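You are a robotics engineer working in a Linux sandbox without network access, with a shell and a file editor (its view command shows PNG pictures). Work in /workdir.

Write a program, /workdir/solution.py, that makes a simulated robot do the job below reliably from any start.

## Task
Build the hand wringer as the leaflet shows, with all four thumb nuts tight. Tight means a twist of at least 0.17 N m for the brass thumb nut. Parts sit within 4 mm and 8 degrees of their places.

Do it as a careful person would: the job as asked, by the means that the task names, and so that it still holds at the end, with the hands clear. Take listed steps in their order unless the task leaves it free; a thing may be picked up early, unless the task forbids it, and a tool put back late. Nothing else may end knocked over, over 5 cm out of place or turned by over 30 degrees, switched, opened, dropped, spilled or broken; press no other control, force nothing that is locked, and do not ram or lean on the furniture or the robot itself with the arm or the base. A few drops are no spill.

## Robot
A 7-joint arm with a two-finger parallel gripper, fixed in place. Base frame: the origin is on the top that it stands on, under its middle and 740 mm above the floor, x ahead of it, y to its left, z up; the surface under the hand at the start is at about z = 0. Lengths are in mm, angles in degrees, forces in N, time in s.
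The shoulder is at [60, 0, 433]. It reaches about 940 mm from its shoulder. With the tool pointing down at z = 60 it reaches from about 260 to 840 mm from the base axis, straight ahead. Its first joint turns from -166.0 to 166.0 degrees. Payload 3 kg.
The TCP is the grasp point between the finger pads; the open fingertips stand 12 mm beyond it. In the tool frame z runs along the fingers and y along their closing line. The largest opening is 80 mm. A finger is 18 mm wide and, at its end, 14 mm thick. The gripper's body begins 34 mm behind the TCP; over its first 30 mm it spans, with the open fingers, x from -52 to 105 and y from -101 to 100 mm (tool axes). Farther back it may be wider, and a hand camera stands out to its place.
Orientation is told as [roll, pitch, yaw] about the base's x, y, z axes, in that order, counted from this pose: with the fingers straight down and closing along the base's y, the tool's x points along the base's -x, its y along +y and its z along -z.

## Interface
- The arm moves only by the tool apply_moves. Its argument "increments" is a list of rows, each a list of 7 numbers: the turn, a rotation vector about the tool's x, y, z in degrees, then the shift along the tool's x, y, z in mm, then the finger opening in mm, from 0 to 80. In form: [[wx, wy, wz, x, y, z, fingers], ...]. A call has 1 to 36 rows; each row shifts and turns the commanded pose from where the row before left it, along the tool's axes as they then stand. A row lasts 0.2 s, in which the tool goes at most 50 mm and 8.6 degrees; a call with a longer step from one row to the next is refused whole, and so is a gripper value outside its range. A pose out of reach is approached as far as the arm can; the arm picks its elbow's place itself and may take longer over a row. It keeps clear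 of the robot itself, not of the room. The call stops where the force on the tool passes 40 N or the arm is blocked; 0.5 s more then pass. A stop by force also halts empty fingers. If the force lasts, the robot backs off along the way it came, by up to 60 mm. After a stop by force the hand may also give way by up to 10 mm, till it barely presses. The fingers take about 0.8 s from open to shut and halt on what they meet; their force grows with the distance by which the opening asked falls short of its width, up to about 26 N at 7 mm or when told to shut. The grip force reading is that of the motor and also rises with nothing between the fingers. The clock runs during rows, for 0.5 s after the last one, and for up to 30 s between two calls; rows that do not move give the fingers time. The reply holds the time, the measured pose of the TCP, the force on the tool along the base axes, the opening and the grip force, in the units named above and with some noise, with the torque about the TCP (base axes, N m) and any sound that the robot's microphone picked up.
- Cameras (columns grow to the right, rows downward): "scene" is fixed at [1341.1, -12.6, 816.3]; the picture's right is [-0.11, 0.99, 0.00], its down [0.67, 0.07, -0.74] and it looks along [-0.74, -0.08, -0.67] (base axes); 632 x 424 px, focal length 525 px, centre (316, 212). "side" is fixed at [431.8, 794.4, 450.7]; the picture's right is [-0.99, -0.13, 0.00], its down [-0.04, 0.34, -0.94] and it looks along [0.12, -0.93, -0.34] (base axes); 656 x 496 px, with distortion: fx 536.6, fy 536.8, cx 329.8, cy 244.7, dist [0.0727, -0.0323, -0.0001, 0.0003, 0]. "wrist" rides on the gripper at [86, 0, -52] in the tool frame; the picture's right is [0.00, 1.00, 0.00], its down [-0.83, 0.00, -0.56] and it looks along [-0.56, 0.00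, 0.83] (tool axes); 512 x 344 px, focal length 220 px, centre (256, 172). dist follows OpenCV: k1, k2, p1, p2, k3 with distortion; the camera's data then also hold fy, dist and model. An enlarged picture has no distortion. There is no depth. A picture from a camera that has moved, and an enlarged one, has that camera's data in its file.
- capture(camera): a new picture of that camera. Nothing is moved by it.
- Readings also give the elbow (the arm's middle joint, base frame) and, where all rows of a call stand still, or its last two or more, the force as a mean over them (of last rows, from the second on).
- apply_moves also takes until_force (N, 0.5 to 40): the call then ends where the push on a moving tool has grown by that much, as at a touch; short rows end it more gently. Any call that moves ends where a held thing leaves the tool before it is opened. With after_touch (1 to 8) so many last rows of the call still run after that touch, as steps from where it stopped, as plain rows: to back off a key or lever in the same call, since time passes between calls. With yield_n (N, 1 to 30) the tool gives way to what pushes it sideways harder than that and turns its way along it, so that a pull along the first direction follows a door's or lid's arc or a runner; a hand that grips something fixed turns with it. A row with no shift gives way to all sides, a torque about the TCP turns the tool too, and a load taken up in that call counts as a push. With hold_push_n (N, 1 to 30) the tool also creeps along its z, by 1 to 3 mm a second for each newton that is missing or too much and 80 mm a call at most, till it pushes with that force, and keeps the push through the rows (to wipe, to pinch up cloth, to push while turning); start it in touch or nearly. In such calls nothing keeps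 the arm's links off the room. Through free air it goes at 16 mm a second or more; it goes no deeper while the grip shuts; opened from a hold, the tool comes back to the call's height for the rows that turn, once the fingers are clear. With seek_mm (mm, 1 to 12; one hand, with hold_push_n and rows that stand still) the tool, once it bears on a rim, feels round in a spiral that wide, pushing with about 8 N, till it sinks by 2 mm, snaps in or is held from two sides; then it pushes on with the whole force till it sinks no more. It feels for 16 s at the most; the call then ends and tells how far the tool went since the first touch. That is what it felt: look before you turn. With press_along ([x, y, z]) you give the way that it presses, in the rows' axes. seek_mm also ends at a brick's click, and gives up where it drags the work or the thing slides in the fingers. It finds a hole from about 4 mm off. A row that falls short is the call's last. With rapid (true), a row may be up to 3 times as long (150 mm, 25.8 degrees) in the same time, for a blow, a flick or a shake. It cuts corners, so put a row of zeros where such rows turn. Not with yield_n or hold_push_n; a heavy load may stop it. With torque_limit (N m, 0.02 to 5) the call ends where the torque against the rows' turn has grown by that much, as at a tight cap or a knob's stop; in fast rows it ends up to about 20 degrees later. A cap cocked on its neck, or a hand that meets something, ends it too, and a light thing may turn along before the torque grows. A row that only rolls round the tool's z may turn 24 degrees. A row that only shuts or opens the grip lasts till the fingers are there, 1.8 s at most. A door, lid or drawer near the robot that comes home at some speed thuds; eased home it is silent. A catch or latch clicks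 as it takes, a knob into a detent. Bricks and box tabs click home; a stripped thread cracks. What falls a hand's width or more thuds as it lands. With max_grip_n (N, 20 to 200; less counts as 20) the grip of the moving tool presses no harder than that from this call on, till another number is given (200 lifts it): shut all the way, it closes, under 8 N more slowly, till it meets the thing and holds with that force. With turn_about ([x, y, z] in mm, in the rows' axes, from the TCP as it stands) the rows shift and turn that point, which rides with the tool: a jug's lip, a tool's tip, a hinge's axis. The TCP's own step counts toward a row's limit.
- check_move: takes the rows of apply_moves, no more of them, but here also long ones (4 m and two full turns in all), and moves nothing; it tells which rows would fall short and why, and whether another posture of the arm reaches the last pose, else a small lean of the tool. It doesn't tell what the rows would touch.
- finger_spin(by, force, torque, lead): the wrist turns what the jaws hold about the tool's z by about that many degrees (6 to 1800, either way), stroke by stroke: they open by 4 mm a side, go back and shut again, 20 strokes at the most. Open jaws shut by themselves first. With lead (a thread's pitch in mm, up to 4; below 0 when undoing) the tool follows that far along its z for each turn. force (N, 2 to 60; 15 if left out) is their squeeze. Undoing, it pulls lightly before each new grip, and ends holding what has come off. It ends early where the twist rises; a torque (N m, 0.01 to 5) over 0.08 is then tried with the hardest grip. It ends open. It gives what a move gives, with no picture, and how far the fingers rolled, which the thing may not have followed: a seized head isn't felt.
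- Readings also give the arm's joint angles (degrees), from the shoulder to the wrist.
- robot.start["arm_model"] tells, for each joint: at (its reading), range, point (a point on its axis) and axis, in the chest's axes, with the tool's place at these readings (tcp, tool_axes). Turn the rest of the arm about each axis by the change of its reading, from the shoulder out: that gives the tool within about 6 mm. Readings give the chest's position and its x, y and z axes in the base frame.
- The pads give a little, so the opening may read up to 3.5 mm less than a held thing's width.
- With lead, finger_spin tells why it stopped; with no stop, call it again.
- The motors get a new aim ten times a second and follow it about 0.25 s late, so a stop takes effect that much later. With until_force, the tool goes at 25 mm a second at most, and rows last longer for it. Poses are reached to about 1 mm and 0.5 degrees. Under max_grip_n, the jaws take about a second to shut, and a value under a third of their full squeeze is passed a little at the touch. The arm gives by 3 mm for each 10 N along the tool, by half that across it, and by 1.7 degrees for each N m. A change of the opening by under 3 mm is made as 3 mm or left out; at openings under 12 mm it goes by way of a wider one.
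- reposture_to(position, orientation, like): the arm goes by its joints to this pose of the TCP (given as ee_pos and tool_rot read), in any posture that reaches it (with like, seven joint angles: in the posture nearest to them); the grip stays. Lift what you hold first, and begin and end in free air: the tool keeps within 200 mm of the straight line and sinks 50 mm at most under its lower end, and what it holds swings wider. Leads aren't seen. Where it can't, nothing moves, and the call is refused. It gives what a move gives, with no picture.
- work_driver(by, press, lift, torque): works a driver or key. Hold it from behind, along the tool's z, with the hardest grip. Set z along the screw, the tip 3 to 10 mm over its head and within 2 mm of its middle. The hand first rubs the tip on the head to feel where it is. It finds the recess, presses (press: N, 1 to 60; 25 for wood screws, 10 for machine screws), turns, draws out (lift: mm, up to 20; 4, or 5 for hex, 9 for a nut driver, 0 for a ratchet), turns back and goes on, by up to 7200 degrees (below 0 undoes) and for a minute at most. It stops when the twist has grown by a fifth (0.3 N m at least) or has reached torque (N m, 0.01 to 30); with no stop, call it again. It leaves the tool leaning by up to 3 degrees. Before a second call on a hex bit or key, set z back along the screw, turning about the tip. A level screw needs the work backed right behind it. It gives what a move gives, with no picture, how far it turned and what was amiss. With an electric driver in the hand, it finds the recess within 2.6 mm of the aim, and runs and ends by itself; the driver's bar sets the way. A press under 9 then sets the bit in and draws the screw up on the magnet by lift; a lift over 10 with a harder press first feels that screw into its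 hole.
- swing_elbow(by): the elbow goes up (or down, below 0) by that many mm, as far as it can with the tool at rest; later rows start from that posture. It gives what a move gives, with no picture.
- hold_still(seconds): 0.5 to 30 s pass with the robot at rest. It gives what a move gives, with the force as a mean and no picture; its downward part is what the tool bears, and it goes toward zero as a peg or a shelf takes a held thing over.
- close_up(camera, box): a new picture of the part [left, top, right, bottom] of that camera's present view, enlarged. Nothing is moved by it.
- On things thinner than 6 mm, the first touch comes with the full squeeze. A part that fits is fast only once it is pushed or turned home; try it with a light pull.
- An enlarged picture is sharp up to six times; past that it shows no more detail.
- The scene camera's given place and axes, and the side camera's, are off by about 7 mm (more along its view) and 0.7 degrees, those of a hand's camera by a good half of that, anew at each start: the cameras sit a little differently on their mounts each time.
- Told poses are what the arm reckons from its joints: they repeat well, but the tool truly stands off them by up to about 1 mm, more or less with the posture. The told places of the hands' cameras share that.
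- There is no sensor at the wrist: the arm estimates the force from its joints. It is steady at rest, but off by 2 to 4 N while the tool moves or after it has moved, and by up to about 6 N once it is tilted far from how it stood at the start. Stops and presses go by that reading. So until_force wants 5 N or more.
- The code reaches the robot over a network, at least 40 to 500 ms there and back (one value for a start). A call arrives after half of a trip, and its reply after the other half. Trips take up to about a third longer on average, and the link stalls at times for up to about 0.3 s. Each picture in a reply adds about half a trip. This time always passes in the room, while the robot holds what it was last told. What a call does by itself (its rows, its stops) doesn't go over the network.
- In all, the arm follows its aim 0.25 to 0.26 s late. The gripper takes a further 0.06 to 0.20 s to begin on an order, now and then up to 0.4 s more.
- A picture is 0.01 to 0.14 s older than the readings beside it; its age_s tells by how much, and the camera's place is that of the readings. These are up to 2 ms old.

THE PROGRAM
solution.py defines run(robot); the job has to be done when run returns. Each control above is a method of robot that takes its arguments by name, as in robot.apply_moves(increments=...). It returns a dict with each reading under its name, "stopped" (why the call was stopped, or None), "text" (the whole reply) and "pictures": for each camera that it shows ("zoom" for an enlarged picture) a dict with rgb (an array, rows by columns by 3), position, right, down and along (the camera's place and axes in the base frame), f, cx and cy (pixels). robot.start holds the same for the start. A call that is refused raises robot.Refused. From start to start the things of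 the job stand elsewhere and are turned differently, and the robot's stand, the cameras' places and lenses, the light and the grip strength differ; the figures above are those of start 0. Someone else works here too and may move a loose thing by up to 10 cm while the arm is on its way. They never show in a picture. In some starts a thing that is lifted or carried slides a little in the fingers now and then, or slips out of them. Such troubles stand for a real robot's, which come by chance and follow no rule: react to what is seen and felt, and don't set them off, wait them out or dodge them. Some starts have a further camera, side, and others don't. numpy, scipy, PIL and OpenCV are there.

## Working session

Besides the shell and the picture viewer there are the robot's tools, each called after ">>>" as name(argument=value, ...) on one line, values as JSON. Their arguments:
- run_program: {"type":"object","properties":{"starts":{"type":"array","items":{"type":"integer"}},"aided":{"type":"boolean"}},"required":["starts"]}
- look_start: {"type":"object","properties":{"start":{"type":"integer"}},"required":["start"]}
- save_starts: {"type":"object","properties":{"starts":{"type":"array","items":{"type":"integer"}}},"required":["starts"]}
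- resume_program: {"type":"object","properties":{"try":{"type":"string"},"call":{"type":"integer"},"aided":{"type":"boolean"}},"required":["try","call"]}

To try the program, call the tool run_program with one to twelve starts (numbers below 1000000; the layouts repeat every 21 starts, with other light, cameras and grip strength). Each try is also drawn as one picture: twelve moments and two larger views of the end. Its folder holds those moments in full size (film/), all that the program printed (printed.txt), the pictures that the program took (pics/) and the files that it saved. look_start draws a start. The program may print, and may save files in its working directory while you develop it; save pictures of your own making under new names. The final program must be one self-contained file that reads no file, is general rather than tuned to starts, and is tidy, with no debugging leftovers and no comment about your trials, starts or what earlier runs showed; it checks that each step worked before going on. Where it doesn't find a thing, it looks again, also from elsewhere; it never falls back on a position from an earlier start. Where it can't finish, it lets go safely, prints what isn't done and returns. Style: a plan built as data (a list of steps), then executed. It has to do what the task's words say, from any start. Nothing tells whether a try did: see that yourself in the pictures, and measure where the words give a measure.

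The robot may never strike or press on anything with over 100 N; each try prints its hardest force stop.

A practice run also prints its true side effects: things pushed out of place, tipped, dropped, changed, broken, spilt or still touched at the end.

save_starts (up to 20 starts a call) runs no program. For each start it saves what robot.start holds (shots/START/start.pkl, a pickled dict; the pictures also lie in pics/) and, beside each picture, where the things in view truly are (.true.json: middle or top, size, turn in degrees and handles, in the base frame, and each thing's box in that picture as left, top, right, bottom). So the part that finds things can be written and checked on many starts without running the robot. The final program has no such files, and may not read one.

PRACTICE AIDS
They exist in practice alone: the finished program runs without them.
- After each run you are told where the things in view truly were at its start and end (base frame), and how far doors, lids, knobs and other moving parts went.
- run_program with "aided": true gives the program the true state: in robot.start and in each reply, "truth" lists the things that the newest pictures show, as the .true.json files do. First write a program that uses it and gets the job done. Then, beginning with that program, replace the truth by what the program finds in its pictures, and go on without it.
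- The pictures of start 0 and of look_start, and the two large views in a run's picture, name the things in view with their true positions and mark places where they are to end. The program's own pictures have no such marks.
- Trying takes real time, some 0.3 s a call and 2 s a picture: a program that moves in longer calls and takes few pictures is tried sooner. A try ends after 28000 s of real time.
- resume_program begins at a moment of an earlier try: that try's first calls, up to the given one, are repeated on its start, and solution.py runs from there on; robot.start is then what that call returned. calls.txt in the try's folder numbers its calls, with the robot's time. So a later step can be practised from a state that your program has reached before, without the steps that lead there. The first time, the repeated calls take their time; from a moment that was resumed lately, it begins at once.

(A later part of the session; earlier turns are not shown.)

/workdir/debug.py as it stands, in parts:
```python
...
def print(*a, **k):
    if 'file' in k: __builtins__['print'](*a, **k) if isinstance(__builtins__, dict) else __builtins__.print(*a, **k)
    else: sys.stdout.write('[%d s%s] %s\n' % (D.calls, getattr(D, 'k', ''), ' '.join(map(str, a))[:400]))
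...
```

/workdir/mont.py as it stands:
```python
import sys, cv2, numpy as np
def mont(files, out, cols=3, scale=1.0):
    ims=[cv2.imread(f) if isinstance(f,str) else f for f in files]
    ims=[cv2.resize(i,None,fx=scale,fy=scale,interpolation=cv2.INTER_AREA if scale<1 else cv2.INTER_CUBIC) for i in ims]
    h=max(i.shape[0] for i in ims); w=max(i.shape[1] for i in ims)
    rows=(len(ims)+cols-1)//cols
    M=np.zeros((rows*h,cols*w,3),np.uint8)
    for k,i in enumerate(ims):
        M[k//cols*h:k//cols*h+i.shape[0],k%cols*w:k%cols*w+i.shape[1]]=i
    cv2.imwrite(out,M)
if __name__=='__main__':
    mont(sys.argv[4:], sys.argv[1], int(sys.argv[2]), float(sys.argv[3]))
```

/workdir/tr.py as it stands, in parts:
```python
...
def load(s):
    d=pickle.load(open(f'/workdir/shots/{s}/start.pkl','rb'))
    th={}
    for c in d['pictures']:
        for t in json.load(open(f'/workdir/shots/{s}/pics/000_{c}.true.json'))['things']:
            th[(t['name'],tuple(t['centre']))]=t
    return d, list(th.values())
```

```bash
cd /workdir; cat src/70_job.py debug.py dbg.py
```

```text
# ---------------------------------------------------------------- doing the job

TRIES = 6
TIGHT = 0.2  # N m, the least twist that counts


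class Job:
    """load is what the jaws hold, bench the outline of the used part of the table, drawn how far the rack has come."""

    def __init__(self, robot):
        self.robot, self.arm = robot, Arm(robot)
        self.scene = Scene(self.arm, [Thing(STAND, np.eye(4))])
        self.eyes, self.planner = Eyes(robot, self.arm, self.scene), Planner(self.arm, self.scene)
        self.load, self.bench, self.drawn = None, None, 0.0
        self.built, self.trouble = {}, None

    # ------------------------------------------------------------ moving

    def check(self, stopped):
        """Raises a setback if the last move was stopped, or if the load has left the jaws."""
        if self.load and self.arm.width < self.load.grip.width - 6:
            thing, self.load = self.load.thing, None
            self.forget([thing], self.arm.tool)
            raise Setback(f"the {thing.kind.name} has slipped out of the jaws")
        if stopped:
            raise Setback(f"the arm was stopped: {stopped}")

    def move(self, tool, mm=15.0):
        self.check(self.arm.slide(tool, mm))

    def feel(self, tool, mm=5.0, force=10.0):
        """Moves slowly toward a pose till it touches something; tells how far it is left from the pose."""
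        left = apart(self.arm.tool, tool)[0]
        while True:
            before, stopped = left, self.arm.slide(tool, mm, until_force=force)
            self.check(None)
            left = apart(self.arm.tool, tool)[0]
            if not stopped or left < 1.5 or left > before - 1.5:
                return left

    def travel(self, joints):
        arm = self.arm
        route = self.scene.route(joints, arm.width, self.load)
        if route is None:
            raise Setback("there is no free way for the arm")
        up, down = route
        for posture in up:
            self.move(arm.forward(posture)[0])
        self.check(arm.swing(down[0]))
        for posture in down[1:]:
            self.move(arm.forward(posture)[0], 12)

    def face(self, points, distance, skip=(), unlike=()):
        """Brings the camera to where it sees the points, with the tool turned otherwise than in the poses unlike."""
        for farther in (0, 50, 100, 160):
            postures = [joints for joints in self.eyes.viewpoints(points, distance + farther, skip)
                        if all(apart(self.arm.forward(joints)[0], tool)[1] > 70 for tool in unlike)]
            for joints in postures[:3]:
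                if self.scene.route(joints, self.arm.width, self.load):
                    return self.travel(joints)
        raise Setback("the camera can't be brought there")

    # ------------------------------------------------------------ looking round

    def look_over(self):
        """Finds the frame and the leaflet, moving the arm out of the picture if need be."""
        arm, picture = self.arm, self.robot.start["pictures"]["scene"]
        for share in (1.0, 0.55, 0.8, None):
            frame, leaflet = overview(picture)
            if leaflet is not None:
                self.scene.things += [Thing(FRAME, frame), Thing(LEAFLET, leaflet)]
                return
            if share:
                self.move(shifted(arm.tool, (380 - arm.tool[2, 3]) * Z))
                target = (arm.tool if frame is None else frame)[:3, 3] * (share, share, 0)
                target *= max(1, 330 / np.linalg.norm(target))
                joints = arm.posture(pose(target + 380 * Z, arm.tool[:3, :3]))
                if joints is not None:
                    self.check(arm.swing(joints))
                picture = self.robot.capture(camera="scene")["pictures"]["scene"]
        raise Setback("the frame and the leaflet are not to be seen")

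    def find_frame(self, spread, turn):
        frame = self.scene.frame
        for distance in (380, 440, 330):
            self.face(carry(frame.place, FRAME.shape.corners), distance, [frame])
            view = self.eyes.picture()
            self.eyes.learn_table(view)
            score, place = self.eyes.locate(frame, spread, turn, view)
            if score > FOUND:
                self.scene.move_frame(levelled(place, 0))
                return view
            spread, turn = 130, 45
        raise Setback("the frame is not to be seen")

    def orient(self):
        """Finds the frame, the leaflet and how the camera sits on the hand."""
        scene, eyes = self.scene, self.eyes
        scene.things[1:] = []
        self.look_over()
        leaflet, before = scene.all_of(LEAFLET)[0], scene.frame.place
        views = [self.find_frame(45, 6)]
        leaflet.place = scene.frame.place @ inverse(before) @ leaflet.place
        for side, count in ((1, 4), (-1, 2)):
            cheek, taken = carry(scene.frame.place, grid((0, 25, 0), 25) + (side * 112, 0, 130)), []
            with contextlib.suppress(Setback):
                for _ in range(count):
                    self.face(cheek, 150, [scene.frame], taken)
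                    taken.append(self.arm.tool)
                    views.append(eyes.picture())
        if len(views) < 4 or eyes.calibrate(views) < FOUND:
            raise Setback("the views of the frame don't agree")
        self.face(carry(leaflet.place, grid((230, 20, 0), 20) - 20 * Y), 380)
        score, place = eyes.locate(leaflet, 25, 5, eyes.picture())
        if score > FOUND:
            leaflet.place = levelled(place, 0)

    def missing(self):
        """The kinds of which the plan needs more than are known."""
        wanted = collections.Counter(step.kind for step in PLAN)
        return [kind for kind, count in wanted.items() if len(self.scene.all_of(kind)) < count]

    def forget(self, things, place):
        """Strikes things off the scene, to be looked for from this place outward."""
        self.scene.things = [thing for thing in self.scene.things if thing not in things]
        self.trouble = place[:3, 3] * (1, 1, 0)

    def survey(self, seed):
        """Looks over the bench, from the seed outward, till all parts are known or it has been everywhere."""
        scene, eyes = self.scene, self.eyes
        points = carry(scene.frame.place, grid((690, 300, 0), 30) + (0, -60, 8))
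        points = points[(np.linalg.norm((points - self.arm.points[0])[:, :2], axis=1) < 900) & (points[:, 0] > 120)]
        x, y, _ = carry(inverse(scene.all_of(LEAFLET)[0].place), points).T
        points = points[(np.abs(x) > 220) | (y < -5)]
        points = points[in_sight(points, np.array([600, 0, 5000]), eyes.bodies()[1:])]
        weights, leads = np.exp(-np.linalg.norm(points - seed, axis=1) / 160), np.zeros(len(points), bool)
        near = np.linalg.norm(points[:, None] - points, axis=2) < 110
        for _ in range(16):
            if not self.missing():
                break
            patch = near[np.argmax(near @ (weights * np.where(leads, 100, 1)))]
            weights[patch] *= 0.2
            leads[patch] = False
            try:
                self.face(points[patch], 340)
            except Setback:
                weights[patch] *= 0.01
                continue
            view, doubts = eyes.spot(self.missing)
            doubted = np.linalg.norm(points[:, None] - doubts[::5], axis=2).min(1, initial=99) < 45
            seen = view.inside(view.project(points), 20) & (np.linalg.norm(points - view.camera[:3, 3], axis=1) < 500)
            for shift in grid((12, 12, 0), 12)[::2]:
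                seen &= in_sight(points + shift, view.camera[:3, 3], eyes.bodies())
            weights[seen & ~doubted] *= 0.01
            leads |= doubted
        if self.bench is None:
            corners = [carry(thing.place, thing.kind.shape.corners) for thing in scene.things[1:]]
            self.bench = ConvexHull(np.vstack([[np.zeros(3)], *corners])[:, :2]).equations

    # ------------------------------------------------------------ taking and laying down

    def reach_for(self, take):
        """Brings the open jaws round a thing, after a close look at it."""
        arm, thing = self.arm, take.thing
        if self.scene.clearance(arm.joints, take.opening) > 5:
            arm.jaws(take.opening)
        self.travel(take.joints)
        score, place = self.eyes.locate(thing, 8, 12)
        if score < FOUND:
            self.forget([thing], thing.place)
            raise Setback(f"the {thing.kind.name} is no longer where it lay")
        if not thing.kind.period:
            place = pose(place[:3, 3], thing.place[:3, :3])
        distance, angle = apart(thing.place, place)
        self.scene.move(thing, levelled(place, thing.kind.rest))
        if distance > 2.5 or angle > 3:
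            take = self.planner.take(thing, take.grip)
            if take is None:
                raise Setback(f"the {thing.kind.name} has to be taken another way")
        tool = thing.place @ take.grip.tool
        if abs(take.opening - arm.opening) > 1:
            arm.jaws(take.opening)
        self.move(between(tool, tool @ standoff(thing.kind), 0.6), 10)
        if self.feel(tool) > 3:
            self.planner.failed.append((thing, take.grip))
            raise Setback(f"something is in the way of the jaws at the {thing.kind.name}")

    def grasp(self, take):
        arm, thing, grip = self.arm, take.thing, take.grip
        self.reach_for(take)
        arm.jaws(0)
        if abs(arm.width + 1 - grip.width) > 3:
            self.planner.failed.append((thing, grip))
            arm.jaws(take.opening)
            raise Setback(f"the jaws have not closed on the {thing.kind.name}")
        in_hand = inverse(grip.tool)
        in_hand[[0, 2], 3] = (inverse(arm.tool) @ thing.place)[[0, 2], 3]
        self.load = Load(thing, in_hand, grip, thing.place)

    def lift(self):
        if self.feel(shifted(self.arm.tool, LIFT * Z), force=25) > 4:
            raise Setback(f"the {self.load.thing.kind.name} is caught")

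    def let_go(self, place):
        self.load.thing.place, width, self.load = place, self.load.grip.width, None
        self.arm.jaws(width + 5)

    def withdraw(self, kind):
        """Draws the open jaws back from a thing on the table."""
        self.feel(self.arm.tool @ pose((0, 0, -20)), force=15)
        self.move(self.arm.tool @ standoff(kind) @ pose((0, 0, 20)))

    def lay_down(self, place):
        thing, grip = self.load.thing, self.load.grip
        tool = place @ inverse(self.load.in_hand)
        above = self.arm.posture(shifted(tool, LIFT * Z))
        if apart(self.arm.tool, tool)[0] > LIFT + 5 and above is not None:
            self.travel(above)
        self.feel(shifted(tool, -2 * Z), 3, 7)
        self.let_go(place)
        self.withdraw(thing.kind)

    def lay_aside(self, thing):
        take = self.planner.any_take(thing)
        place = take and self.planner.spot(take, self.bench)
        if place is None:
            return False
        self.grasp(take)
        self.lift()
        self.lay_down(place)
        return True

    def haul(self, take, distance):
        """Draws the rack along by its top roller."""
        self.grasp(take)
        riders, start = self.scene.riders(), self.arm.tool
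        way = riders[0].place[:3, 1]
        self.feel(shifted(start, distance * way), force=18)
        gone = (self.arm.tool - start)[:3, 3] @ way
        for thing in riders:
            thing.place = shifted(thing.place, gone * way)
        self.drawn += gone
        self.let_go(take.thing.place)
        self.withdraw(TOP_ROLLER)

    def make_room(self, step):
        """Moves things till the step's part can be taken, and returns how to take it."""
        planner = self.planner
        for _ in range(6):
            if step.kind is CRANK_ROLLER and (thing := planner.hemmed_in()) and self.lay_aside(thing):
                continue
            if step.kind in ROLLERS and (haul := planner.haul(step, self.drawn)) and haul[1]:
                self.haul(*haul)
                continue
            if take := planner.ways(step):
                return take
            thing = planner.in_the_way(step, self.drawn)
            if not thing or not self.lay_aside(thing):
                break
        raise Setback(f"the arm can't get at the {step.kind.name}")

    # ------------------------------------------------------------ building in

    def sight_frame(self, step, spread):
        """Measures the frame round the step's seat."""
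        score, frame = self.eyes.frame_near(step.seat[0], 45 + step.kind.size / 2, spread)
        if score < FOUND:
            self.find_frame(130, 45)
            raise Setback("the frame is no longer where it stood")
        self.scene.move_frame(frame)

    def sight(self, step, spread):
        """Measures the held part and the frame below it."""
        load, eyes = self.load, self.eyes
        score, in_hand = eyes.in_hand(load, spread)
        if score < FOUND:
            raise Setback(f"the {step.kind.name} doesn't sit in the jaws as it should")
        load.in_hand, load.thing.place = in_hand, self.arm.tool @ in_hand
        self.sight_frame(step, spread)

    def build_in(self, step):
        arm, load = self.arm, self.load
        put = min(self.planner.puts(step, load.grip, [load.thing]), default=None,
                  key=lambda put: put.cost + 0.03 * abs(put.joints[6] - arm.joints[6]))
        if put is None:
            raise Setback(f"the {step.kind.name} can't be built in with this grip")

        def tool_at(height):
            return self.planner.over_seat(step, put.turn, height) @ inverse(load.in_hand)

        self.travel(put.joints)
        self.sight(step, 6)
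        self.move(tool_at(clear_height(step.kind) - 3), 5)
        if self.feel(tool_at(step.entry + 7)) > 3:
            raise Setback(f"the {step.kind.name} has met something over its seat")
        self.sight(step, 2)
        self.move(tool_at(step.entry + 3), 6)
        left = self.feel(tool_at(max(step.entry - 6, step.release)), 1, 12)
        if left < 1.5:
            self.feel(tool_at(step.release), 4, 12)
        if (arm.tool - tool_at(step.release))[2, 3] > step.slack:
            arm.seek()
            self.feel(shifted(arm.tool, min(0, (tool_at(step.release) - arm.tool)[2, 3]) * Z), 4, 12)
        if (arm.tool - tool_at(step.release))[2, 3] > step.slack:
            raise Setback(f"the {step.kind.name} doesn't go into its seat")
        self.built[step], load.thing.seat = load.thing, flat(*step.seat, put.turn)
        self.let_go(self.scene.frame.place @ load.thing.seat)
        self.rise()

    def inspect(self, step, rise=8):
        """How the step's part stands off its seat, in mm and degrees, as seen from up to three sides; None if not seen."""
        thing, tools, offs = self.built[step], [], []
        for _ in range(3):
            self.face(carry(thing.place, thing.kind.shape.skin[::7]), 60 + max(90, thing.kind.size), [thing], tools)
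            tools.append(self.arm.tool)
            self.sight_frame(step, 3)
            score, off = self.eyes.seated(thing, rise)
            if score > FOUND:
                offs.append(apart(np.eye(4), off))
                if offs[-1][0] < 2.5 and offs[-1][1] < 6:
                    break
        return min(offs, default=None)

    def fit(self, step):
        """Builds in the step's part, and makes sure that it sits in its place."""
        if step not in self.built:
            if not self.load:
                if step.kind in self.missing():
                    self.survey(self.scene.frame.place[:3, 3] if self.trouble is None else self.trouble)
                self.grasp(self.make_room(step))
                self.lift()
                if step.kind is TOP_ROLLER:
                    self.load.in_hand = self.load.in_hand @ self.load.grip.tool @ inverse(self.load.grip.upright)
            self.build_in(step)
        off = self.inspect(step)
        if off is None:
            self.forget([self.built.pop(step)], self.arm.tool)
            raise Setback(f"the {step.kind.name} is not to be seen in its seat")
        if off[0] > (8 if step.torque else 3.5) or off[1] > 7:
            raise Setback(f"the {step.kind.name} stands {off[0]:.0f} mm and {off[1]:.0f} degrees off its seat")

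    def tighten(self, step):
        """Turns a nut down till it is tight."""
        arm, nut, grip = self.arm, self.built[step], NUT.grips[0]
        put = min(self.planner.puts(step, grip, [nut]), default=None, key=lambda put: put.cost + 0.1 * abs(put.joints[6] + 60))
        if put is None:
            raise Setback("the jaws can't get at the nut")
        arm.jaws(grip.width + 9)
        self.travel(put.joints)
        self.sight_frame(step, 6)
        centre, twist_felt = (self.planner.over_seat(step, 0, 138) @ grip.tool)[:3, 3], 0.0
        for _ in range(8):
            if self.feel(flat(*centre, yaw_of(arm.tool) + 180) @ pose(turn=DOWN), 3) > 2:
                raise Setback("something is in the way of the jaws at the nut")
            if stopped := arm.read(self.robot.finger_spin(by=900, torque=step.torque, lead=1.0)):
                twist_felt = max(map(float, re.findall(r"(\d+\.\d+) N m", stopped)), default=0.0)
                break
        self.rise()
        off = self.inspect(step)
        if twist_felt < TIGHT or off is None or off[0] > 2.5:
            raise Setback("the nut is not yet tight")

    # ------------------------------------------------------------ setbacks

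    def rise(self):
        """Lifts the hand straight up, gently at first."""
        self.feel(shifted(self.arm.tool, 25 * Z), force=15)
        self.move(shifted(self.arm.tool, max(0, 200 - self.arm.tool[2, 3]) * Z))

    def recover(self):
        """Brings the hand clear after a setback; a part that has failed twice is laid back, to be taken anew."""
        self.feel(shifted(self.arm.tool, 25 * Z), force=15)
        if self.load:
            self.load.setbacks += 1
            if self.load.setbacks > 1:
                thing, origin = self.load.thing, self.load.origin
                self.planner.failed.append((thing, self.load.grip))
                self.lay_down(origin)

    def persist(self, action, *arguments):
        """Does something, beginning anew after each setback; tells whether it got done."""
        for attempt in range(TRIES):
            try:
                if attempt:
                    self.recover()
                action(*arguments)
                return True
            except Setback as setback:
                print(f"Setback: {setback}.")
        return False

    def finish(self):
        """Lays down what the jaws still hold, and takes the hand clear."""
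        if self.load:
            self.lay_down(self.load.origin)
        self.move(shifted(self.arm.tool, max(0, 280 - self.arm.tool[2, 3]) * Z))


def run(robot):
    job, todo = Job(robot), list(PLAN)
    if job.persist(job.orient):
        while todo and job.persist(job.fit, todo[0]) and (not todo[0].torque or job.persist(job.tighten, todo[0])):
            todo.pop(0)
    job.persist(job.finish)
    print("Not done: " + "; ".join(map(str, todo)) if todo else "The wringer is built.")


# ================================================================ DEBUG (not in the final program)
import pickle, time, traceback, os, sys
np.set_printoptions(precision=2, suppress=True, linewidth=170)
KINDS = {k.name: k for k in (FRAME, RACK, LEAFLET, STAND, TRAY, LOWER_BLOCK, UPPER_BLOCK, CRANK_ROLLER, TOP_ROLLER, BUFFER, YOKE, NUT, BOARD)}
class D:
    calls = 0; truths = []; n = 0; log = []; job = None; pic = None; quiet = 0; f = None
def say(*a):
    if D.f is None: D.f = open('trace.txt', 'w')
    print(f'[{D.calls}]', *a, file=D.f, flush=True)
class Tap:
    def __init__(s, robot): s.r = robot; s.start = robot.start; s.Refused = robot.Refused
    def __getattr__(s, name):
        fn = getattr(s.r, name)
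        def call(**k):
            D.calls += 1
            r = fn(**k)
            if r.get('truth') and name in ('capture', 'close_up'): D.truths.append((D.calls, r['truth']))
            if name in ('capture', 'close_up'): D.pic = 0 if D.pic is None else D.pic + 1
            elif name != 'hold_still':
                say('  ', name, len(k.get('increments', ())), k.get('until_force', ''), 't%.0f' % r['t'], np.array(r['ee_pos']), np.array(r['tool_rot']), 'F', np.array(r['wrist_force']), 'w', r['width'], (r['stopped'] or '').split('; the commanded')[0], r['text'][r['text'].find('fingers rolled'):].replace('\n', ' ')[:40] if name == 'finger_spin' else '', ' '.join(l for l in r['text'].split('\n') if 'sound' in l.lower() or 'short' in l.lower()))
            return r
        return call
def dump(job):
    e, a = job.eyes, job.arm
    return dict(arm={k: v for k, v in vars(a).items() if k not in ('robot', 'reply')}, things=[(t.kind.name, t.place, t.seat) for t in job.scene.things],
                eyes=dict(lens=e.lens, mount=e.mount, table=e.table), wide=dict(f=e.wide.f, centre=e.wide.centre, size=e.wide.size),
                job={k: v for k, v in vars(job).items() if k not in ('robot', 'arm', 'scene', 'eyes', 'planner', 'load', 'built')}, calls=D.calls,
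                built={PLAN.index(s): job.scene.things.index(t) for s, t in job.built.items()})
def restore(robot, st):
    job = Job.__new__(Job); job.robot = robot; job.load = job.trouble = None; vars(job).update(st['job'])
    a = job.arm = Arm.__new__(Arm); vars(a).update(st['arm']); a.robot = robot
    if robot is not None and 'ee_pos' in robot.start: a.read(robot.start, a.aim)
    job.scene = Scene(a, [Thing(KINDS[n], p, s) for n, p, s in st['things']])
    e = job.eyes = Eyes.__new__(Eyes); vars(e).update(st['eyes']); e.robot, e.arm, e.scene = robot, a, job.scene
    e.wide = View.__new__(View); vars(e.wide).update(st['wide'])
    job.built = {PLAN[k]: job.scene.things[i] for k, i in st.get('built', {}).items()}
    job.planner = Planner(a, job.scene); D.calls = st['calls']
    return job
_best_fit = best_fit
def best_fit(shape, view, guesses, *a, **k):
    t0 = time.time(); score, place = _best_fit(shape, view, guesses, *a, **k)
    name = next(n for n, kk in KINDS.items() if kk.shape is shape)
    g = guesses[len(guesses) // 2]; d = inverse(g) @ place
    say('fit', D.n, name, 'pic', D.pic, 'score %.2f' % score, 'at', place[:3, 3], 'yaw %.1f' % yaw_of(place), 'd', d[:3, 3], spin_of(d), '%.1fs' % (time.time() - t0))
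    im = (255 * (np.ascontiguousarray(view.rgb[:, :, ::-1]) / 255.) ** 0.75).astype(np.uint8)
    for u in view.outline(shape, inverse(view.camera) @ place)[1]: cv2.circle(im, tuple(int(v) for v in np.round(u * 16)), 10, (255, 0, 255), -1, cv2.LINE_AA, 4)
    cv2.putText(im, '%d %s %.2f' % (D.n, name, score), (4, 14), 0, 0.5, (0, 255, 255), 1)
    os.makedirs('fits', exist_ok=True); cv2.imwrite('fits/%03d.jpg' % D.n, im)
    D.log.append(dict(args=(guesses, a, k), n=D.n, name=name, pic=D.pic, score=score, place=place, guess=g, told=view.told, camera=view.camera,
                      covers=[(next((n for n, kk in KINDS.items() if kk.shape is s), 'hand'), p) for s, p in view.covers], width=D.job.arm.width if D.job else 0,
                      table=D.job.eyes.table if D.job else None)); D.n += 1
    return score, place
_cal = Eyes.calibrate
def cal(self, views):
    r = _cal(self, views); say('calibrate', len(views), 'share %.2f' % r, 'mount', self.mount[:3, 3], spin_of(self.mount), 'frame', self.scene.frame.place[:3, 3], yaw_of(self.scene.frame.place)); return r
Eyes.calibrate = cal
_init = Setback.__init__
def sb(self, *a): _init(self, *a); say('SETBACK', *a)
Setback.__init__ = sb
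_inspect = Job.inspect
def inspect(self, step, *a):
    r = _inspect(self, step, *a); say('inspect', step, r and np.array(r)); return r
Job.inspect = inspect
def print(*a, **k):
    if 'file' in k: __builtins__['print'](*a, **k) if isinstance(__builtins__, dict) else __builtins__.print(*a, **k)
    else: sys.stdout.write('[%d s%s] %s\n' % (D.calls, getattr(D, 'k', ''), ' '.join(map(str, a))[:400]))
_run = run
def run(robot):
    tap = Tap(robot); t0 = time.time()
    try:
        if RESUME:
            job = D.job = restore(tap, pickle.load(open(f'/workdir/runs/{RESUME[0]}/state{RESUME[1]}.pkl', 'rb')))
        else:
            job = D.job = Job(tap)
            if not job.persist(job.orient): return
        for k in range(RESUME[1] if RESUME else 0, UPTO + 1):
            if k == len(PLAN): job.persist(job.finish); print('DONE'); break
            pickle.dump(dump(job), open(f'state{k}.pkl', 'wb')); step = PLAN[k]; D.k = k
            if k == UPTO: break
            say('STEP', k, step, 'real %.0f' % (time.time() - t0))
            if not (job.persist(job.fit, step) and (not step.torque or job.persist(job.tighten, step))): print('GAVE UP'); job.persist(job.finish); break
    except Exception:
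        say(traceback.format_exc()); print(traceback.format_exc()[-300:])
    finally:
        pickle.dump(D.log, open('log.pkl', 'wb')); pickle.dump(D.truths, open('truths.pkl', 'wb')); print('calls', D.calls, 'real %.0f' % (time.time() - t0))
exec(open('/workdir/dev.py').read())
UPTO,RESUME=99,None
import os
os.makedirs('/workdir/v',exist_ok=True); os.chdir('/workdir/v')
exec(open('/workdir/debug.py').read())
def say(*a): print(*a)
def state(run,k):
    D.job=restore(None,pickle.load(open(f'/workdir/runs/{run}/state{k}.pkl','rb'))); return D.job
def log(run): return pickle.load(open(f'/workdir/runs/{run}/log.pkl','rb'))
def logged(run,e):
    v=View(pic(run,e['pic']+offset(run))); v.told=e['told']; v.camera=e['camera']
    v.covers=[(hand_shape(round(e['width']),False) if n=='hand' else KINDS[n].shape,p) for n,p in e['covers']]; return v

import functools
@functools.cache
def offset(run):
    e=next(e for e in log(run) if e['pic'] is not None)
    return next(o for o in range(4) if np.allclose(pic(run,e['pic']+o)['position'],e['told'][:3,3],atol=0.02))
```

```bash
cd /workdir; ls runs | tail -12; for s in 1; do echo == $s; cut -c1-220 runs/028_start$s/trace.txt | awk '/STEP 0/{p=1} p||NR<6' | head -120; done
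```

```text
022_start0
023_start0
024_start0
025_start0
026_start0
027_start0
028_start1
028_start2
028_start3
028_start4
028_start5
028_start6
== 1
[0] fit 0 frame pic None score 0.77 at [515.8  190.98  13.05] yaw -2.0 d [ 2.3   2.08 13.05] [-0.7   0.33 -1.97] 4.1s
[0] fit 1 leaflet pic None score 0.85 at [508.65   1.92  19.62] yaw -176.9 d [ 7.43 -7.8   4.24] [ 0.12 -0.1  45.03] 1.0s
[1]    apply_moves 6  t5 [481.9 -83.5 295.7] [-0.1  0.2  0.1] F [-0.3 -3.8  2.4] w 80.0 stopped in row 4: the arm was blocked (forearm on something outside)  
[1] SETBACK the arm was stopped: stopped in row 4: the arm was blocked (forearm on something outside); the commanded pose is now the measured one
[2]    apply_moves 6 15 t7 [481.  -83.2 308.2] [-0.1  0.2  0.1] F [-1.  -1.1  0.9] w 80.0 stopped in row 5: the arm was blocked (forearm on something outside)  
[27] STEP 0 drip tray at (0, 0) real 51
[28]    reposture_to 0  t54 [539.7 365.5 268.6] [  0.1  20.1 129.4] F [ 0.1 -2.7  1. ] w 80.0   
[31] fit 13 feed board pic 9 score 0.93 at [603.35 333.94   0.31] yaw 1.9 d [ 0.19 -0.77  0.31] [-0.02 -0.    1.9 ] 1.5s
[32] fit 14 feed board pic 10 score 0.92 at [581.23 411.14  -0.17] yaw 0.8 d [ 0.45  0.29 -0.17] [0.03 0.   0.81] 1.6s
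[33] fit 15 drip tray pic 11 score 0.58 at [134.84 319.64   0.23] yaw -83.3 d [ 1.38 37.31  0.23] [ -0.05   0.04 -83.27] 1.5s
[33] fit 16 crank roller pic 11 score 0.29 at [172.28 338.03  39.18] yaw 97.8 d [-15.31  51.08  -0.82] [-0.19  0.17 97.84] 3.4s
[34] fit 17 yoke pic 12 score 0.86 at [250.86 255.71  -0.19] yaw 86.8 d [-1.87  0.48 -0.19] [-0.01 -0.03 86.85] 1.3s
[35] fit 18 rubber buffer pic 13 score 0.83 at [200.85 301.77  -0.05] yaw 0.0 d [ 1.48  0.41 -0.05] [-0.03  0.02  0.  ] 0.3s
[36] fit 19 lower block pic 14 score 0.22 at [374.62  56.12  -0.13] yaw -36.0 d [ 1.7   1.69 -0.13] [ -0.     0.03 -35.99] 0.9s
[36] fit 20 thumb nut pic 14 score 0.77 at [374.6   55.84   0.2 ] yaw -0.0 d [1.68 1.4  0.2 ] [-0.06  0.06 -0.01] 0.1s
[37] fit 21 lower block pic 15 score 0.75 at [312.56 384.09  -0.24] yaw -24.4 d [-1.    0.72 -0.24] [ -0.03   0.06 -24.37] 0.2s
[37] fit 22 thumb nut pic 15 score 0.34 at [314.97 382.49   0.1 ] yaw -0.0 d [ 1.41 -0.87  0.1 ] [-0.   -0.01 -0.  ] 0.1s
[38] fit 23 lower block pic 16 score 0.84 at [373.15 421.62   0.13] yaw -2.3 d [-0.68  0.54  0.13] [-0.    0.   -2.33] 0.3s
[38] fit 24 thumb nut pic 16 score 0.36 at [375.04 420.32  -0.03] yaw 0.0 d [ 1.22 -0.76 -0.03] [-0.01 -0.02  0.  ] 0.1s
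[39] fit 25 thumb nut pic 17 score 0.85 at [440.99 416.04   0.53] yaw -0.0 d [ 0.71 -0.    0.53] [ 0.01  0.05 -0.01] 0.2s
[40] fit 26 thumb nut pic 18 score 0.91 at [228.62 171.96   0.34] yaw -0.0 d [0.44 0.13 0.34] [-0.04  0.05 -0.01] 0.2s
[41] fit 27 thumb nut pic 19 score 0.85 at [373.04 330.79   0.36] yaw -0.0 d [0.96 0.45 0.36] [-0.    0.03 -0.01] 0.1s
[42] fit 28 upper block pic 20 score 0.80 at [311.81 326.71  -0.01] yaw -20.1 d [-0.02  1.05 -0.01] [ -0.02   0.08 -20.08] 0.9s
[43] fit 29 upper block pic 21 score 0.17 at [869.76 420.75   0.01] yaw -81.1 d [ 0.76 -1.11  0.01] [  0.01   0.01 -81.06] 0.6s
[44] fit 30 upper block pic 22 score 0.13 at [788.76 426.59  -0.29] yaw -5.8 d [-2.21 -1.89 -0.29] [ 0.    0.07 -5.84] 0.5s
[45] fit 31 upper block pic 23 score 0.14 at [159.33 218.68  -0.04] yaw -81.2 d [ 6.31 -7.85 -0.04] [ -0.01  -0.02 -81.2 ] 0.6s
[46] fit 32 upper block pic 24 score 0.13 at [843.02 386.47  -0.01] yaw -4.4 d [-3.87 -7.17 -0.01] [ 0.03 -0.01 -4.36] 0.2s
[47]    reposture_to 0  t76 [812.9 299.4 268.2] [  0.   20.  143.1] F [-0.9 -0.7  3.6] w 80.0   
[50] fit 33 top roller pic 26 score 0.78 at [770.18 306.42  39.94] yaw 85.5 d [-1.95 -0.76 -0.06] [-0.    0.   85.48] 1.3s
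[51] fit 34 drip tray pic 27 score 0.57 at [845.24 285.18  -0.15] yaw 85.9 d [  6.18 -32.77  -0.15] [-0.01  0.   85.86] 2.8s
[51] fit 35 crank roller pic 27 score 0.82 at [842.09 300.75  40.26] yaw -94.4 d [  0.3  -10.92   0.26] [  0.06   0.06 -94.44] 2.9s
[52] fit 36 upper block pic 28 score 0.17 at [779.11 199.51  -0.05] yaw -25.5 d [-3.06 -1.26 -0.05] [ -0.01   0.   -25.53] 0.6s
[53]    reposture_to 0  t88 [234.8 281.5 268.8] [  0.   20.2 121.2] F [-1.2 -1.3  2.6] w 80.0   
[56] fit 37 drip tray pic 30 score 0.74 at [132.8  320.16  -0.01] yaw -82.5 d [ 0.19  5.63 -0.01] [  0.01   0.01 -82.54] 1.4s
[57] fit 38 yoke pic 31 score 0.88 at [336.04 191.91  -0.15] yaw 88.9 d [ 0.37  0.37 -0.15] [ 0.03  0.   88.94] 0.9s
[58] fit 39 rubber buffer pic 32 score 0.79 at [224.12 344.58  -0.24] yaw 0.0 d [ 0.18 -0.12 -0.24] [0.04 0.04 0.  ] 0.1s
[59] fit 40 upper block pic 33 score 0.87 at [262.98 322.68   0.09] yaw 8.4 d [2.34 5.26 0.09] [ 0.03 -0.07  8.43] 0.4s
[60]    apply_moves 1  t95 [234.8 281.6 268.7] [  0.1  20.2 121.2] F [-1.3 -1.3  2.6] w 68.0   
[61]    reposture_to 0  t97 [127.5 360.9 131.5] [ 0.  20.  97.6] F [-1.2 -3.4  3. ] w 68.0   
[63] fit 41 drip tray pic 34 score 0.87 at [133.03 320.48   0.19] yaw -82.8 d [-0.29  0.27  0.19] [ 0.01  0.   -0.22] 0.1s
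[64]    apply_moves 5  t101 [129.9 345.1  86.4] [ 0.  20.1 97.1] F [-0.6  0.7  2.7] w 68.0   
[65]    apply_moves 15 10.0 t105 [133.4 321.1  18.5] [ 0.  20.1 97.1] F [-0.9 -1.9  3.4] w 68.0   
[66]    apply_moves 1  t106 [133.4 321.1  18.7] [ 0.  20.1 97. ] F [-0.9 -2.1  2.5] w 55.3   
[67]    apply_moves 6 25 t109 [133.5 321.2  48.4] [ 0.  20.1 97. ] F [-1.  -1.9  3.2] w 34.0 stopped in row 6: the held thing left the tool  
[67] SETBACK the drip tray has slipped out of the jaws
[68]    apply_moves 6 15 t111 [133.2 321.4  73. ] [ 0.  20.1 97. ] F [-0.7 -2.1  2.2] w 0.0   
[69]    reposture_to 0  t113 [223.1 280.3 268.6] [ 0.1 19.9 91.2] F [-0.6 -1.1  2.3] w 0.0   
[72] fit 42 drip tray pic 36 score 0.79 at [136.04 320.12   0.43] yaw -82.3 d [0.91 4.62 0.43] [ -0.02   0.08 -82.27] 0.9s
[73]    apply_moves 1  t118 [222.9 280.4 268.3] [ 0.1 20.  91.2] F [-0.6 -1.2  2.4] w 67.6   
[74]    reposture_to 0  t120 [130.1 361.2 131.1] [-0.1 20.  97.6] F [-2.2 -1.8  3.2] w 67.6   
[76] fit 43 drip tray pic 37 score 0.87 at [135.19 320.82   0.14] yaw -82.2 d [-0.81 -0.74  0.14] [0.  0.  0.1] 0.1s
[77]    apply_moves 5  t124 [131.2 345.5  86.6] [-0.1 20.1 97.6] F [-3.3 -2.3  3.3] w 67.6   
[78]    apply_moves 15 10.0 t128 [134.8 321.1  19. ] [-0.1 20.  97.6] F [-1.  -2.1  4.2] w 67.6   
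[79]    apply_moves 1  t130 [134.6 321.1  19.1] [ 0.  20.  97.7] F [-1.6 -1.9  4.1] w 55.1   
[80]    apply_moves 7 25 t132 [134.5 321.8  49.1] [-0.1 20.  97.6] F [-1.6 -1.6 -0.2] w 55.1   
[81]    apply_moves 12  t135 [134.3 322.3 214.6] [-0.1 20.1 97.6] F [-1.1 -1.5  1.8] w 55.1   
[82]    reposture_to 0  t138 [524.5 204.3 214.9] [ 0.1 19.9 -1.4] F [ 1.2 -0.7  0.7] w 55.1   
[83]    apply_moves 3  t139 [524.8 204.3 184. ] [ 0.1 19.9 -1.5] F [ 0.5 -1.9  2.1] w 55.1   
[85] fit 44 drip tray pic 38 score 0.68 at [524.31 204.06 164.7 ] yaw 178.8 d [-0.42  0.2   0.26] [0.09 0.02 0.39] 0.1s
[85] fit 45 drip tray pic 38 score 0.70 at [524.38 203.93 165.35] yaw 178.7 d [-0.49  0.32  0.91] [0.28 0.53 0.3 ] 0.1s
[86] fit 46 frame pic 39 score 0.40 at [530.34 199.16   0.01] yaw 178.4 d [-6.2   5.16  0.01] [-0.01 -0.    0.09] 0.4s
[87]    reposture_to 0  t144 [493.  212.9 373.8] [ 0.  20.1 -6.2] F [ 0.8 -0.6  1.4] w 55.1   
[89] fit 47 frame pic 40 score 0.08 at [420.36 311.63   0.6 ] yaw 178.8 d [ 107.01 -104.06    0.6 ] [-0.08  0.    0.42] 1.3s
[90]    reposture_to 0  t149 [478.  214.4 431.9] [ 0.  20.1 -6.2] F [ 0.  -2.6  1.2] w 55.1   
[92] fit 48 frame pic 41 score 0.08 at [653.07 310.11  -0.06] yaw 177.1 d [-125.64 -109.32   -0.06] [ 0.04 -0.02 -1.25] 1.5s
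[93]    reposture_to 0  t153 [505.6 211.1 326.1] [ 0.  20.1 -6.2] F [-0.3 -1.5  1.3] w 55.1   
[95] fit 49 frame pic 42 score 0.09 at [505.57 322.06  -0.31] yaw 175.0 d [  22.15 -116.98   -0.31] [ 0.01  0.08 -3.33] 1.3s
[95] SETBACK the frame is not to be seen
[96]    apply_moves 5 15 t158 [504.9 210.9 350. ] [ 0.  20.1 -6.2] F [-0.5 -2.1 -1.5] w 55.1   
[97]    reposture_to 0  t160 [524.5 204.7 183.7] [ 0.  20.1 -1.9] F [ 0. -2.  0.] w 55.1   
[99] fit 50 drip tray pic 43 score 0.58 at [524.3  204.69 165.17] yaw 178.4 d [-0.06  0.07  0.2 ] [ 0.08  0.06 -0.04] 0.0s
[99] fit 51 drip tray pic 43 score 0.59 at [524.33 204.67 165.39] yaw 178.4 d [-0.09  0.09  0.43] [ 0.14  0.23 -0.05] 0.1s
[100] fit 52 frame pic 44 score 0.31 at [526.49 200.15   0.03] yaw 178.3 d [-2.32  4.27  0.03] [ 0.    0.   -0.03] 0.4s
[101]    reposture_to 0  t165 [493.1 213.  374.5] [-0.1 20.2 -6. ] F [ 0.4 -1.7  0.8] w 55.1   
[103] fit 53 frame pic 45 score 0.08 at [425.16 313.1    0.27] yaw 178.5 d [ 102.25 -105.68    0.27] [-0.02  0.02  0.17] 1.3s
[104]    reposture_to 0  t169 [478.2 214.4 432.3] [ 0.  19.9 -6.1] F [-0.6 -2.6  0.4] w 55.1   
[106] fit 54 frame pic 46 score 0.07 at [406.18 329.08   0.28] yaw 178.0 d [ 121.69 -121.09    0.28] [-0.03 -0.04 -0.32] 1.3s
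[107]    reposture_to 0  t174 [505.1 210.8 325.7] [ 0.1 19.9 -6.1] F [ 2.3 -1.6  1.7] w 55.1   
[109] fit 55 frame pic 47 score 0.09 at [505.87 321.87   0.11] yaw 174.8 d [  21.83 -116.79    0.11] [ 0.02  0.08 -3.57] 1.4s
[109] SETBACK the frame is not to be seen
[110]    apply_moves 5 15 t179 [504.6 211.1 350. ] [ 0.  19.9 -6.1] F [ 0.6 -0.1 -0.4] w 55.1   
[111]    reposture_to 0  t181 [135.1 320.7  48.9] [ 0.2 19.9 97.5] F [-1.4 -0.5  3.2] w 55.1   
[112]    apply_moves 11 7 t185 [134.9 320.5  19.1] [ 0.2 19.9 97.5] F [-2.4 -1.5  3.3] w 55.1 stopped in row 11: the force on the tool changed by as much as was asked  
[113]    apply_moves 1 7 t186 [134.9 320.7  19.1] [ 0.2 19.9 97.5] F [-2.1 -2.1  6.4] w 55.1 stopped in row 1: the force on the tool changed by as much as was asked  
[114]    apply_moves 1  t188 [134.9 320.7  19. ] [ 0.2 19.9 97.5] F [-1.1 -3.4  3.6] w 61.2   
[115]    apply_moves 4 15 t189 [134.  327.7  38.2] [ 0.2 19.8 97.5] F [-1.5 -3.3  2.3] w 61.2   
[116]    apply_moves 7  t192 [129.8 361.5 132.4] [ 0.2 19.9 97.5] F [-2.1 -1.8  3.3] w 61.2   
[117]    apply_moves 1  t193 [129.7 361.9 132.8] [ 0.2 19.9 97.5] F [-2.3 -1.5  3.1] w 68.0   
[118]    reposture_to 0  t194 [130.1 356.6 136. ] [ 0.1  9.9 97.7] F [-2.4 -0.5  2.9] w 68.0   
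[120] fit 56 drip tray pic 48 score 0.89 at [134.74 320.19   0.32] yaw -82.5 d [ 0.56 -0.54  0.32] [-0.    0.   -0.29] 0.2s
[121]    apply_moves 5  t198 [131.2 347.5  88.8] [ 0.1 10.  97.8] F [-3.1 -1.8  1.9] w 68.0   
[122]    apply_moves 15 10.0 t202 [132.9 335.3  18.1] [ 0.1 10.  97.8] F [-1.5 -0.8  3. ] w 68.0   
[123]    apply_moves 1  t204 [132.8 335.2  18.2] [ 0.1 10.  97.8] F [-1.6 -1.4  2.2] w 55.3   
[124]    apply_moves 7 25 t206 [132.5 335.1  48.7] [ 0.1 10.  97.8] F [-0.6 -2.8 -0.5] w 55.3   
[125]    apply_moves 12  t210 [140.8 374.4 214.6] [ 0.1 10.  97.7] F [-1.9 -2.9  1.6] w 55.3   
[126]    reposture_to 0  t213 [539.2 204.1 215.2] [ 0.   9.8 -1.5] F [-0.7 -1.1  0.1] w 55.3   
[127]    apply_moves 3  t215 [539.7 204.2 182.7] [ 0.   9.8 -1.5] F [ 0.6 -1.3  1.9] w 55.3   
[129] fit 57 drip tray pic 49 score 0.50 at [524.17 204.71 164.77] yaw 178.7 d [0.14 0.14 0.22] [ 0.04 -0.31  0.25] 0.0s
[129] fit 58 drip tray pic 49 score 0.50 at [522.   204.72 164.89] yaw 178.7 d [2.31 0.19 0.35] [ 0.14 -0.19  0.23] 0.1s
[130] fit 59 frame pic 50 score 0.00 at [524.3  204.49   0.  ] yaw 178.3 d [0. 0. 0.] [0. 0. 0.] 0.3s
[131]    reposture_to 0  t220 [492.7 213.  374. ] [-0.1 20.  -6.1] F [ 1.2 -0.1  1.4] w 55.3   
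[133] fit 60 frame pic 51 score 0.07 at [599.06 308.07  -0.06] yaw 170.2 d [ -71.72 -105.71   -0.06] [ 0.05  0.01 -8.17] 1.4s
[134]    reposture_to 0  t224 [478.8 214.1 432.9] [-0.1 20.  -6.1] F [ 0.4 -2.1  1.1] w 55.3   
[136] fit 61 frame pic 52 score 0.08 at [647.99 321.66  -0.11] yaw 170.2 d [-120.23 -120.72   -0.11] [-0.12 -0.03 -8.18] 1.3s
[137]    reposture_to 0  t229 [505.7 211.4 326.1] [ 0.  20.  -6.1] F [ 0.3 -1.4  2.1] w 55.3   
[139] fit 62 frame pic 53 score 0.08 at [516.9  321.16  -0.5 ] yaw 174.5 d [  10.79 -116.4    -0.5 ] [-0.01 -0.06 -3.84] 1.2s
[139] SETBACK the frame is not to be seen
[140]    apply_moves 6 15 t234 [505.6 210.9 350.6] [-0.1 20.  -6.1] F [-0.7 -1.5 -0.4] w 55.3   
[141]    reposture_to 0  t236 [539.1 204.6 182.4] [-0.2 10.1 -1.8] F [-1.2 -2.2  2.4] w 55.3   
[143] fit 63 drip tray pic 54 score 0.52 at [523.82 204.99 164.79] yaw 178.4 d [0.   0.03 0.04] [ 0.04  0.04 -0.01] 0.0s
[143] fit 64 drip tray pic 54 score 0.52 at [523.9  204.93 164.93] yaw 178.3 d [-0.07  0.08  0.18] [ 0.12  0.21 -0.08] 0.1s
[144] fit 65 frame pic 55 score 0.00 at [524.3  204.49   0.  ] yaw 178.3 d [0. 0. 0.] [0. 0. 0.] 0.3s
[145]    reposture_to 0  t240 [492.8 212.4 374.3] [ 0.  20.  -6.3] F [ 0.1 -0.2  0.5] w 55.3   
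[147] fit 66 frame pic 56 score 0.07 at [627.97 316.36  -0.27] yaw 167.9 d [-100.37 -114.84   -0.27] [  0.04  -0.05 -10.48] 1.4s
[148]    reposture_to 0  t245 [478.2 214.6 432.4] [ 0.  20.  -6.3] F [ 2.   0.  -0.1] w 55.3   
[150] fit 67 frame pic 57 score 0.07 at [602.37 338.09   0.02] yaw 174.3 d [ -74.15 -135.81    0.02] [ 0.07 -0.07 -4.03] 1.2s
[151]    reposture_to 0  t249 [505.2 211.1 326. ] [ 0.1 20.  -6.3] F [ 0.  -1.5  1. ] w 55.3   
[153] fit 68 frame pic 58 score 0.09 at [595.11 298.95  -0.08] yaw 169.5 d [-68.03 -96.48  -0.08] [-0.1  -0.   -8.79] 1.1s
[153] SETBACK the frame is not to be seen
[154]    apply_moves 6 15 t254 [504.6 210.9 351.5] [ 0.  20.  -6.3] F [-0.1  0.  -1.5] w 55.3   
```

View /workdir/runs/028_start1/film.png

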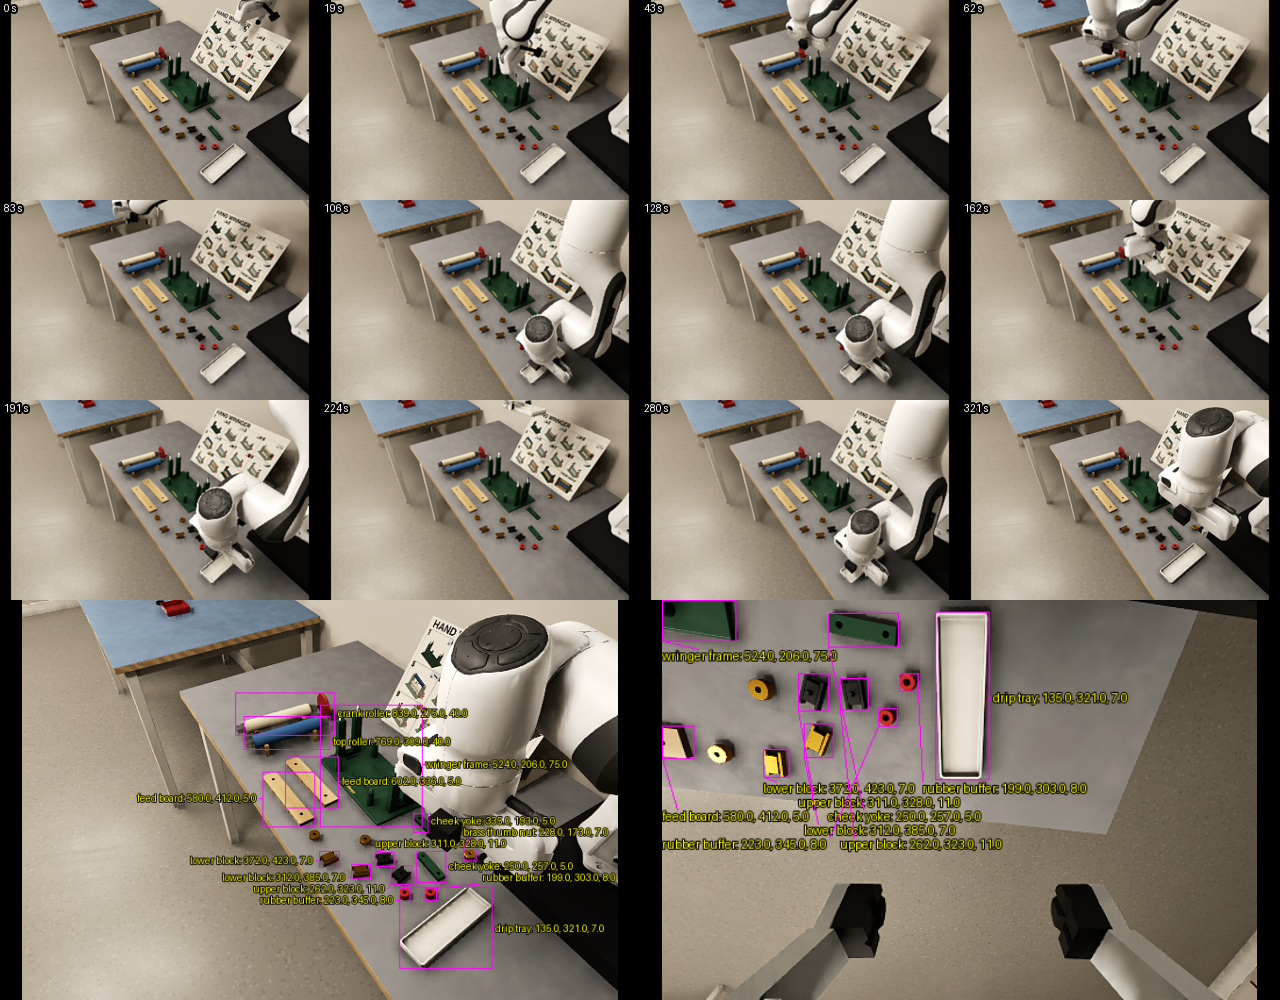

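```bash
cd /workdir; R=runs/028_start1/fits; python3 mont.py v/m.png 3 0.8 $R/044.jpg $R/046.jpg $R/047.jpg $R/052.jpg $R/057.jpg $R/059.jpg; cat runs/028_start1/calls.txt | head -8; python3 - <<'E'
import pickle,numpy as np
for s in range(0,20):
    st=pickle.load(open(f'/workdir/shots/{s}/start.pkl','rb'))
    print(s,st['ee_pos'],st['tool_rot'],st['elbow'],st['joint angles'], list(st['pictures']))
E
```

```text
1 5.1 s apply_moves
2 6.8 s apply_moves
3 8.0 s apply_moves
4 12.8 s reposture_to
5 14.2 s hold_still
6 14.5 s capture
7 17.2 s reposture_to
8 18.5 s hold_still
0 [311.7, -303.8, 340.8] [0.0, 0.1, 0.2] [43.9, 19.0, 759.1] [-50.3, -19.0, 0.0, 153.5, -0.1, 45.5, -50.5] ['scene', 'wrist', 'side']
1 [481.6, -90.5, 283.9] [0.0, 0.0, -0.1] [106.0, -37.0, 753.9] [28.2, -7.0, -41.2, 149.7, -7.9, 35.8, -6.3] ['scene', 'wrist', 'side']
2 [331.5, 354.3, 281.5] [0.0, 0.0, 0.0] [100.9, 54.0, 753.1] [50.6, -2.7, 1.9, 147.1, 0.2, 35.6, 52.3] ['scene', 'wrist', 'side']
3 [508.2, 235.7, 310.3] [0.1, 0.0, -0.1] [147.0, 46.1, 745.0] [27.9, 2.8, -0.2, 134.7, 0.1, 42.5, 27.8] ['scene', 'wrist', 'side']
4 [402.3, -308.2, 297.7] [0.0, 0.0, 0.1] [110.0, -45.8, 752.0] [-41.8, -2.6, -0.2, 143.9, 0.1, 38.7, -42.2] ['scene', 'wrist', 'side']
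5 [409.0, 134.3, 359.4] [0.0, 0.0, 0.1] [3.1, -14.0, 754.2] [18.1, -25.0, 3.1, 155.7, 1.7, 49.3, 19.7] ['scene', 'wrist', 'side']
6 [556.8, 20.2, 263.3] [0.0, 0.0, 0.0] [180.0, 2.2, 736.9] [-1.7, 7.0, 4.0, 137.8, -0.8, 35.2, 2.9] ['scene', 'wrist', 'side']
7 [469.3, 124.0, 336.9] [0.0, -0.1, 0.0] [70.1, 6.0, 759.2] [14.6, -12.7, 2.3, 148.1, 0.7, 44.5, 16.3] ['scene', 'wrist', 'side']
8 [410.0, -205.6, 298.1] [0.0, 0.0, -0.2] [74.9, -10.2, 759.1] [-29.6, -11.4, -0.9, 153.8, -0.2, 37.6, -30.1] ['scene', 'wrist', 'side']
9 [624.5, 247.2, 263.9] [0.0, 0.1, -0.1] [245.1, 82.1, 690.2] [23.9, 23.6, -0.3, 112.3, 0.2, 44.1, 23.6] ['scene', 'wrist', 'side']
10 [103.1, 379.1, 343.2] [0.0, 0.0, 0.0] [41.0, -38.0, 757.2] [77.1, -21.8, 6.7, 155.6, 3.5, 46.2, 80.8] ['scene', 'wrist', 'side']
11 [472.4, -111.4, 302.6] [-0.1, 0.0, 0.1] [83.1, -49.0, 754.9] [24.5, -11.1, -40.7, 149.6, -11.5, 39.3, -6.8] ['scene', 'wrist', 'side']
12 [363.5, -421.0, 297.5] [-0.1, 0.0, 0.2] [128.2, -93.0, 739.0] [-52.5, 6.0, -1.7, 132.7, 0.2, 41.2, -54.5] ['scene', 'wrist', 'side']
13 [298.5, -382.0, 302.1] [0.1, 0.0, -0.1] [89.0, -47.9, 755.0] [-56.9, -4.8, -1.2, 145.6, -0.1, 39.3, -57.9] ['scene', 'wrist', 'side']
14 [348.7, 433.8, 301.2] [0.0, 0.0, 0.0] [125.0, 95.2, 739.0] [54.2, 6.0, 2.2, 132.1, -0.3, 41.9, 56.6] ['scene', 'wrist', 'side']
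15 [332.6, -290.5, 363.0] [0.0, 0.0, 0.0] [35.9, 24.9, 758.0] [-46.9, -20.7, 0.1, 151.4, 0.1, 49.3, -46.8] ['scene', 'wrist', 'side']
16 [473.7, -144.3, 360.6] [0.0, 0.0, 0.0] [49.1, -57.0, 754.1] [18.7, -16.7, -37.7, 144.4, -13.4, 49.7, -9.1] ['scene', 'wrist', 'side']
17 [490.3, 270.4, 268.6] [0.0, 0.0, 0.1] [165.9, 65.9, 734.9] [31.9, 7.8, 0.2, 135.6, -0.1, 36.6, 32.1] ['scene', 'wrist', 'side']
18 [418.8, -282.2, 342.1] [0.0, 0.0, 0.1] [88.0, -21.8, 757.9] [-38.2, -8.4, 0.0, 142.6, 0.0, 45.8, -38.3] ['scene', 'wrist', 'side']
19 [626.3, 243.0, 278.9] [0.0, 0.0, 0.0] [240.9, 75.1, 695.0] [22.1, 22.2, 1.2, 112.1, -0.6, 45.8, 23.6] ['scene', 'wrist', 'side']
```

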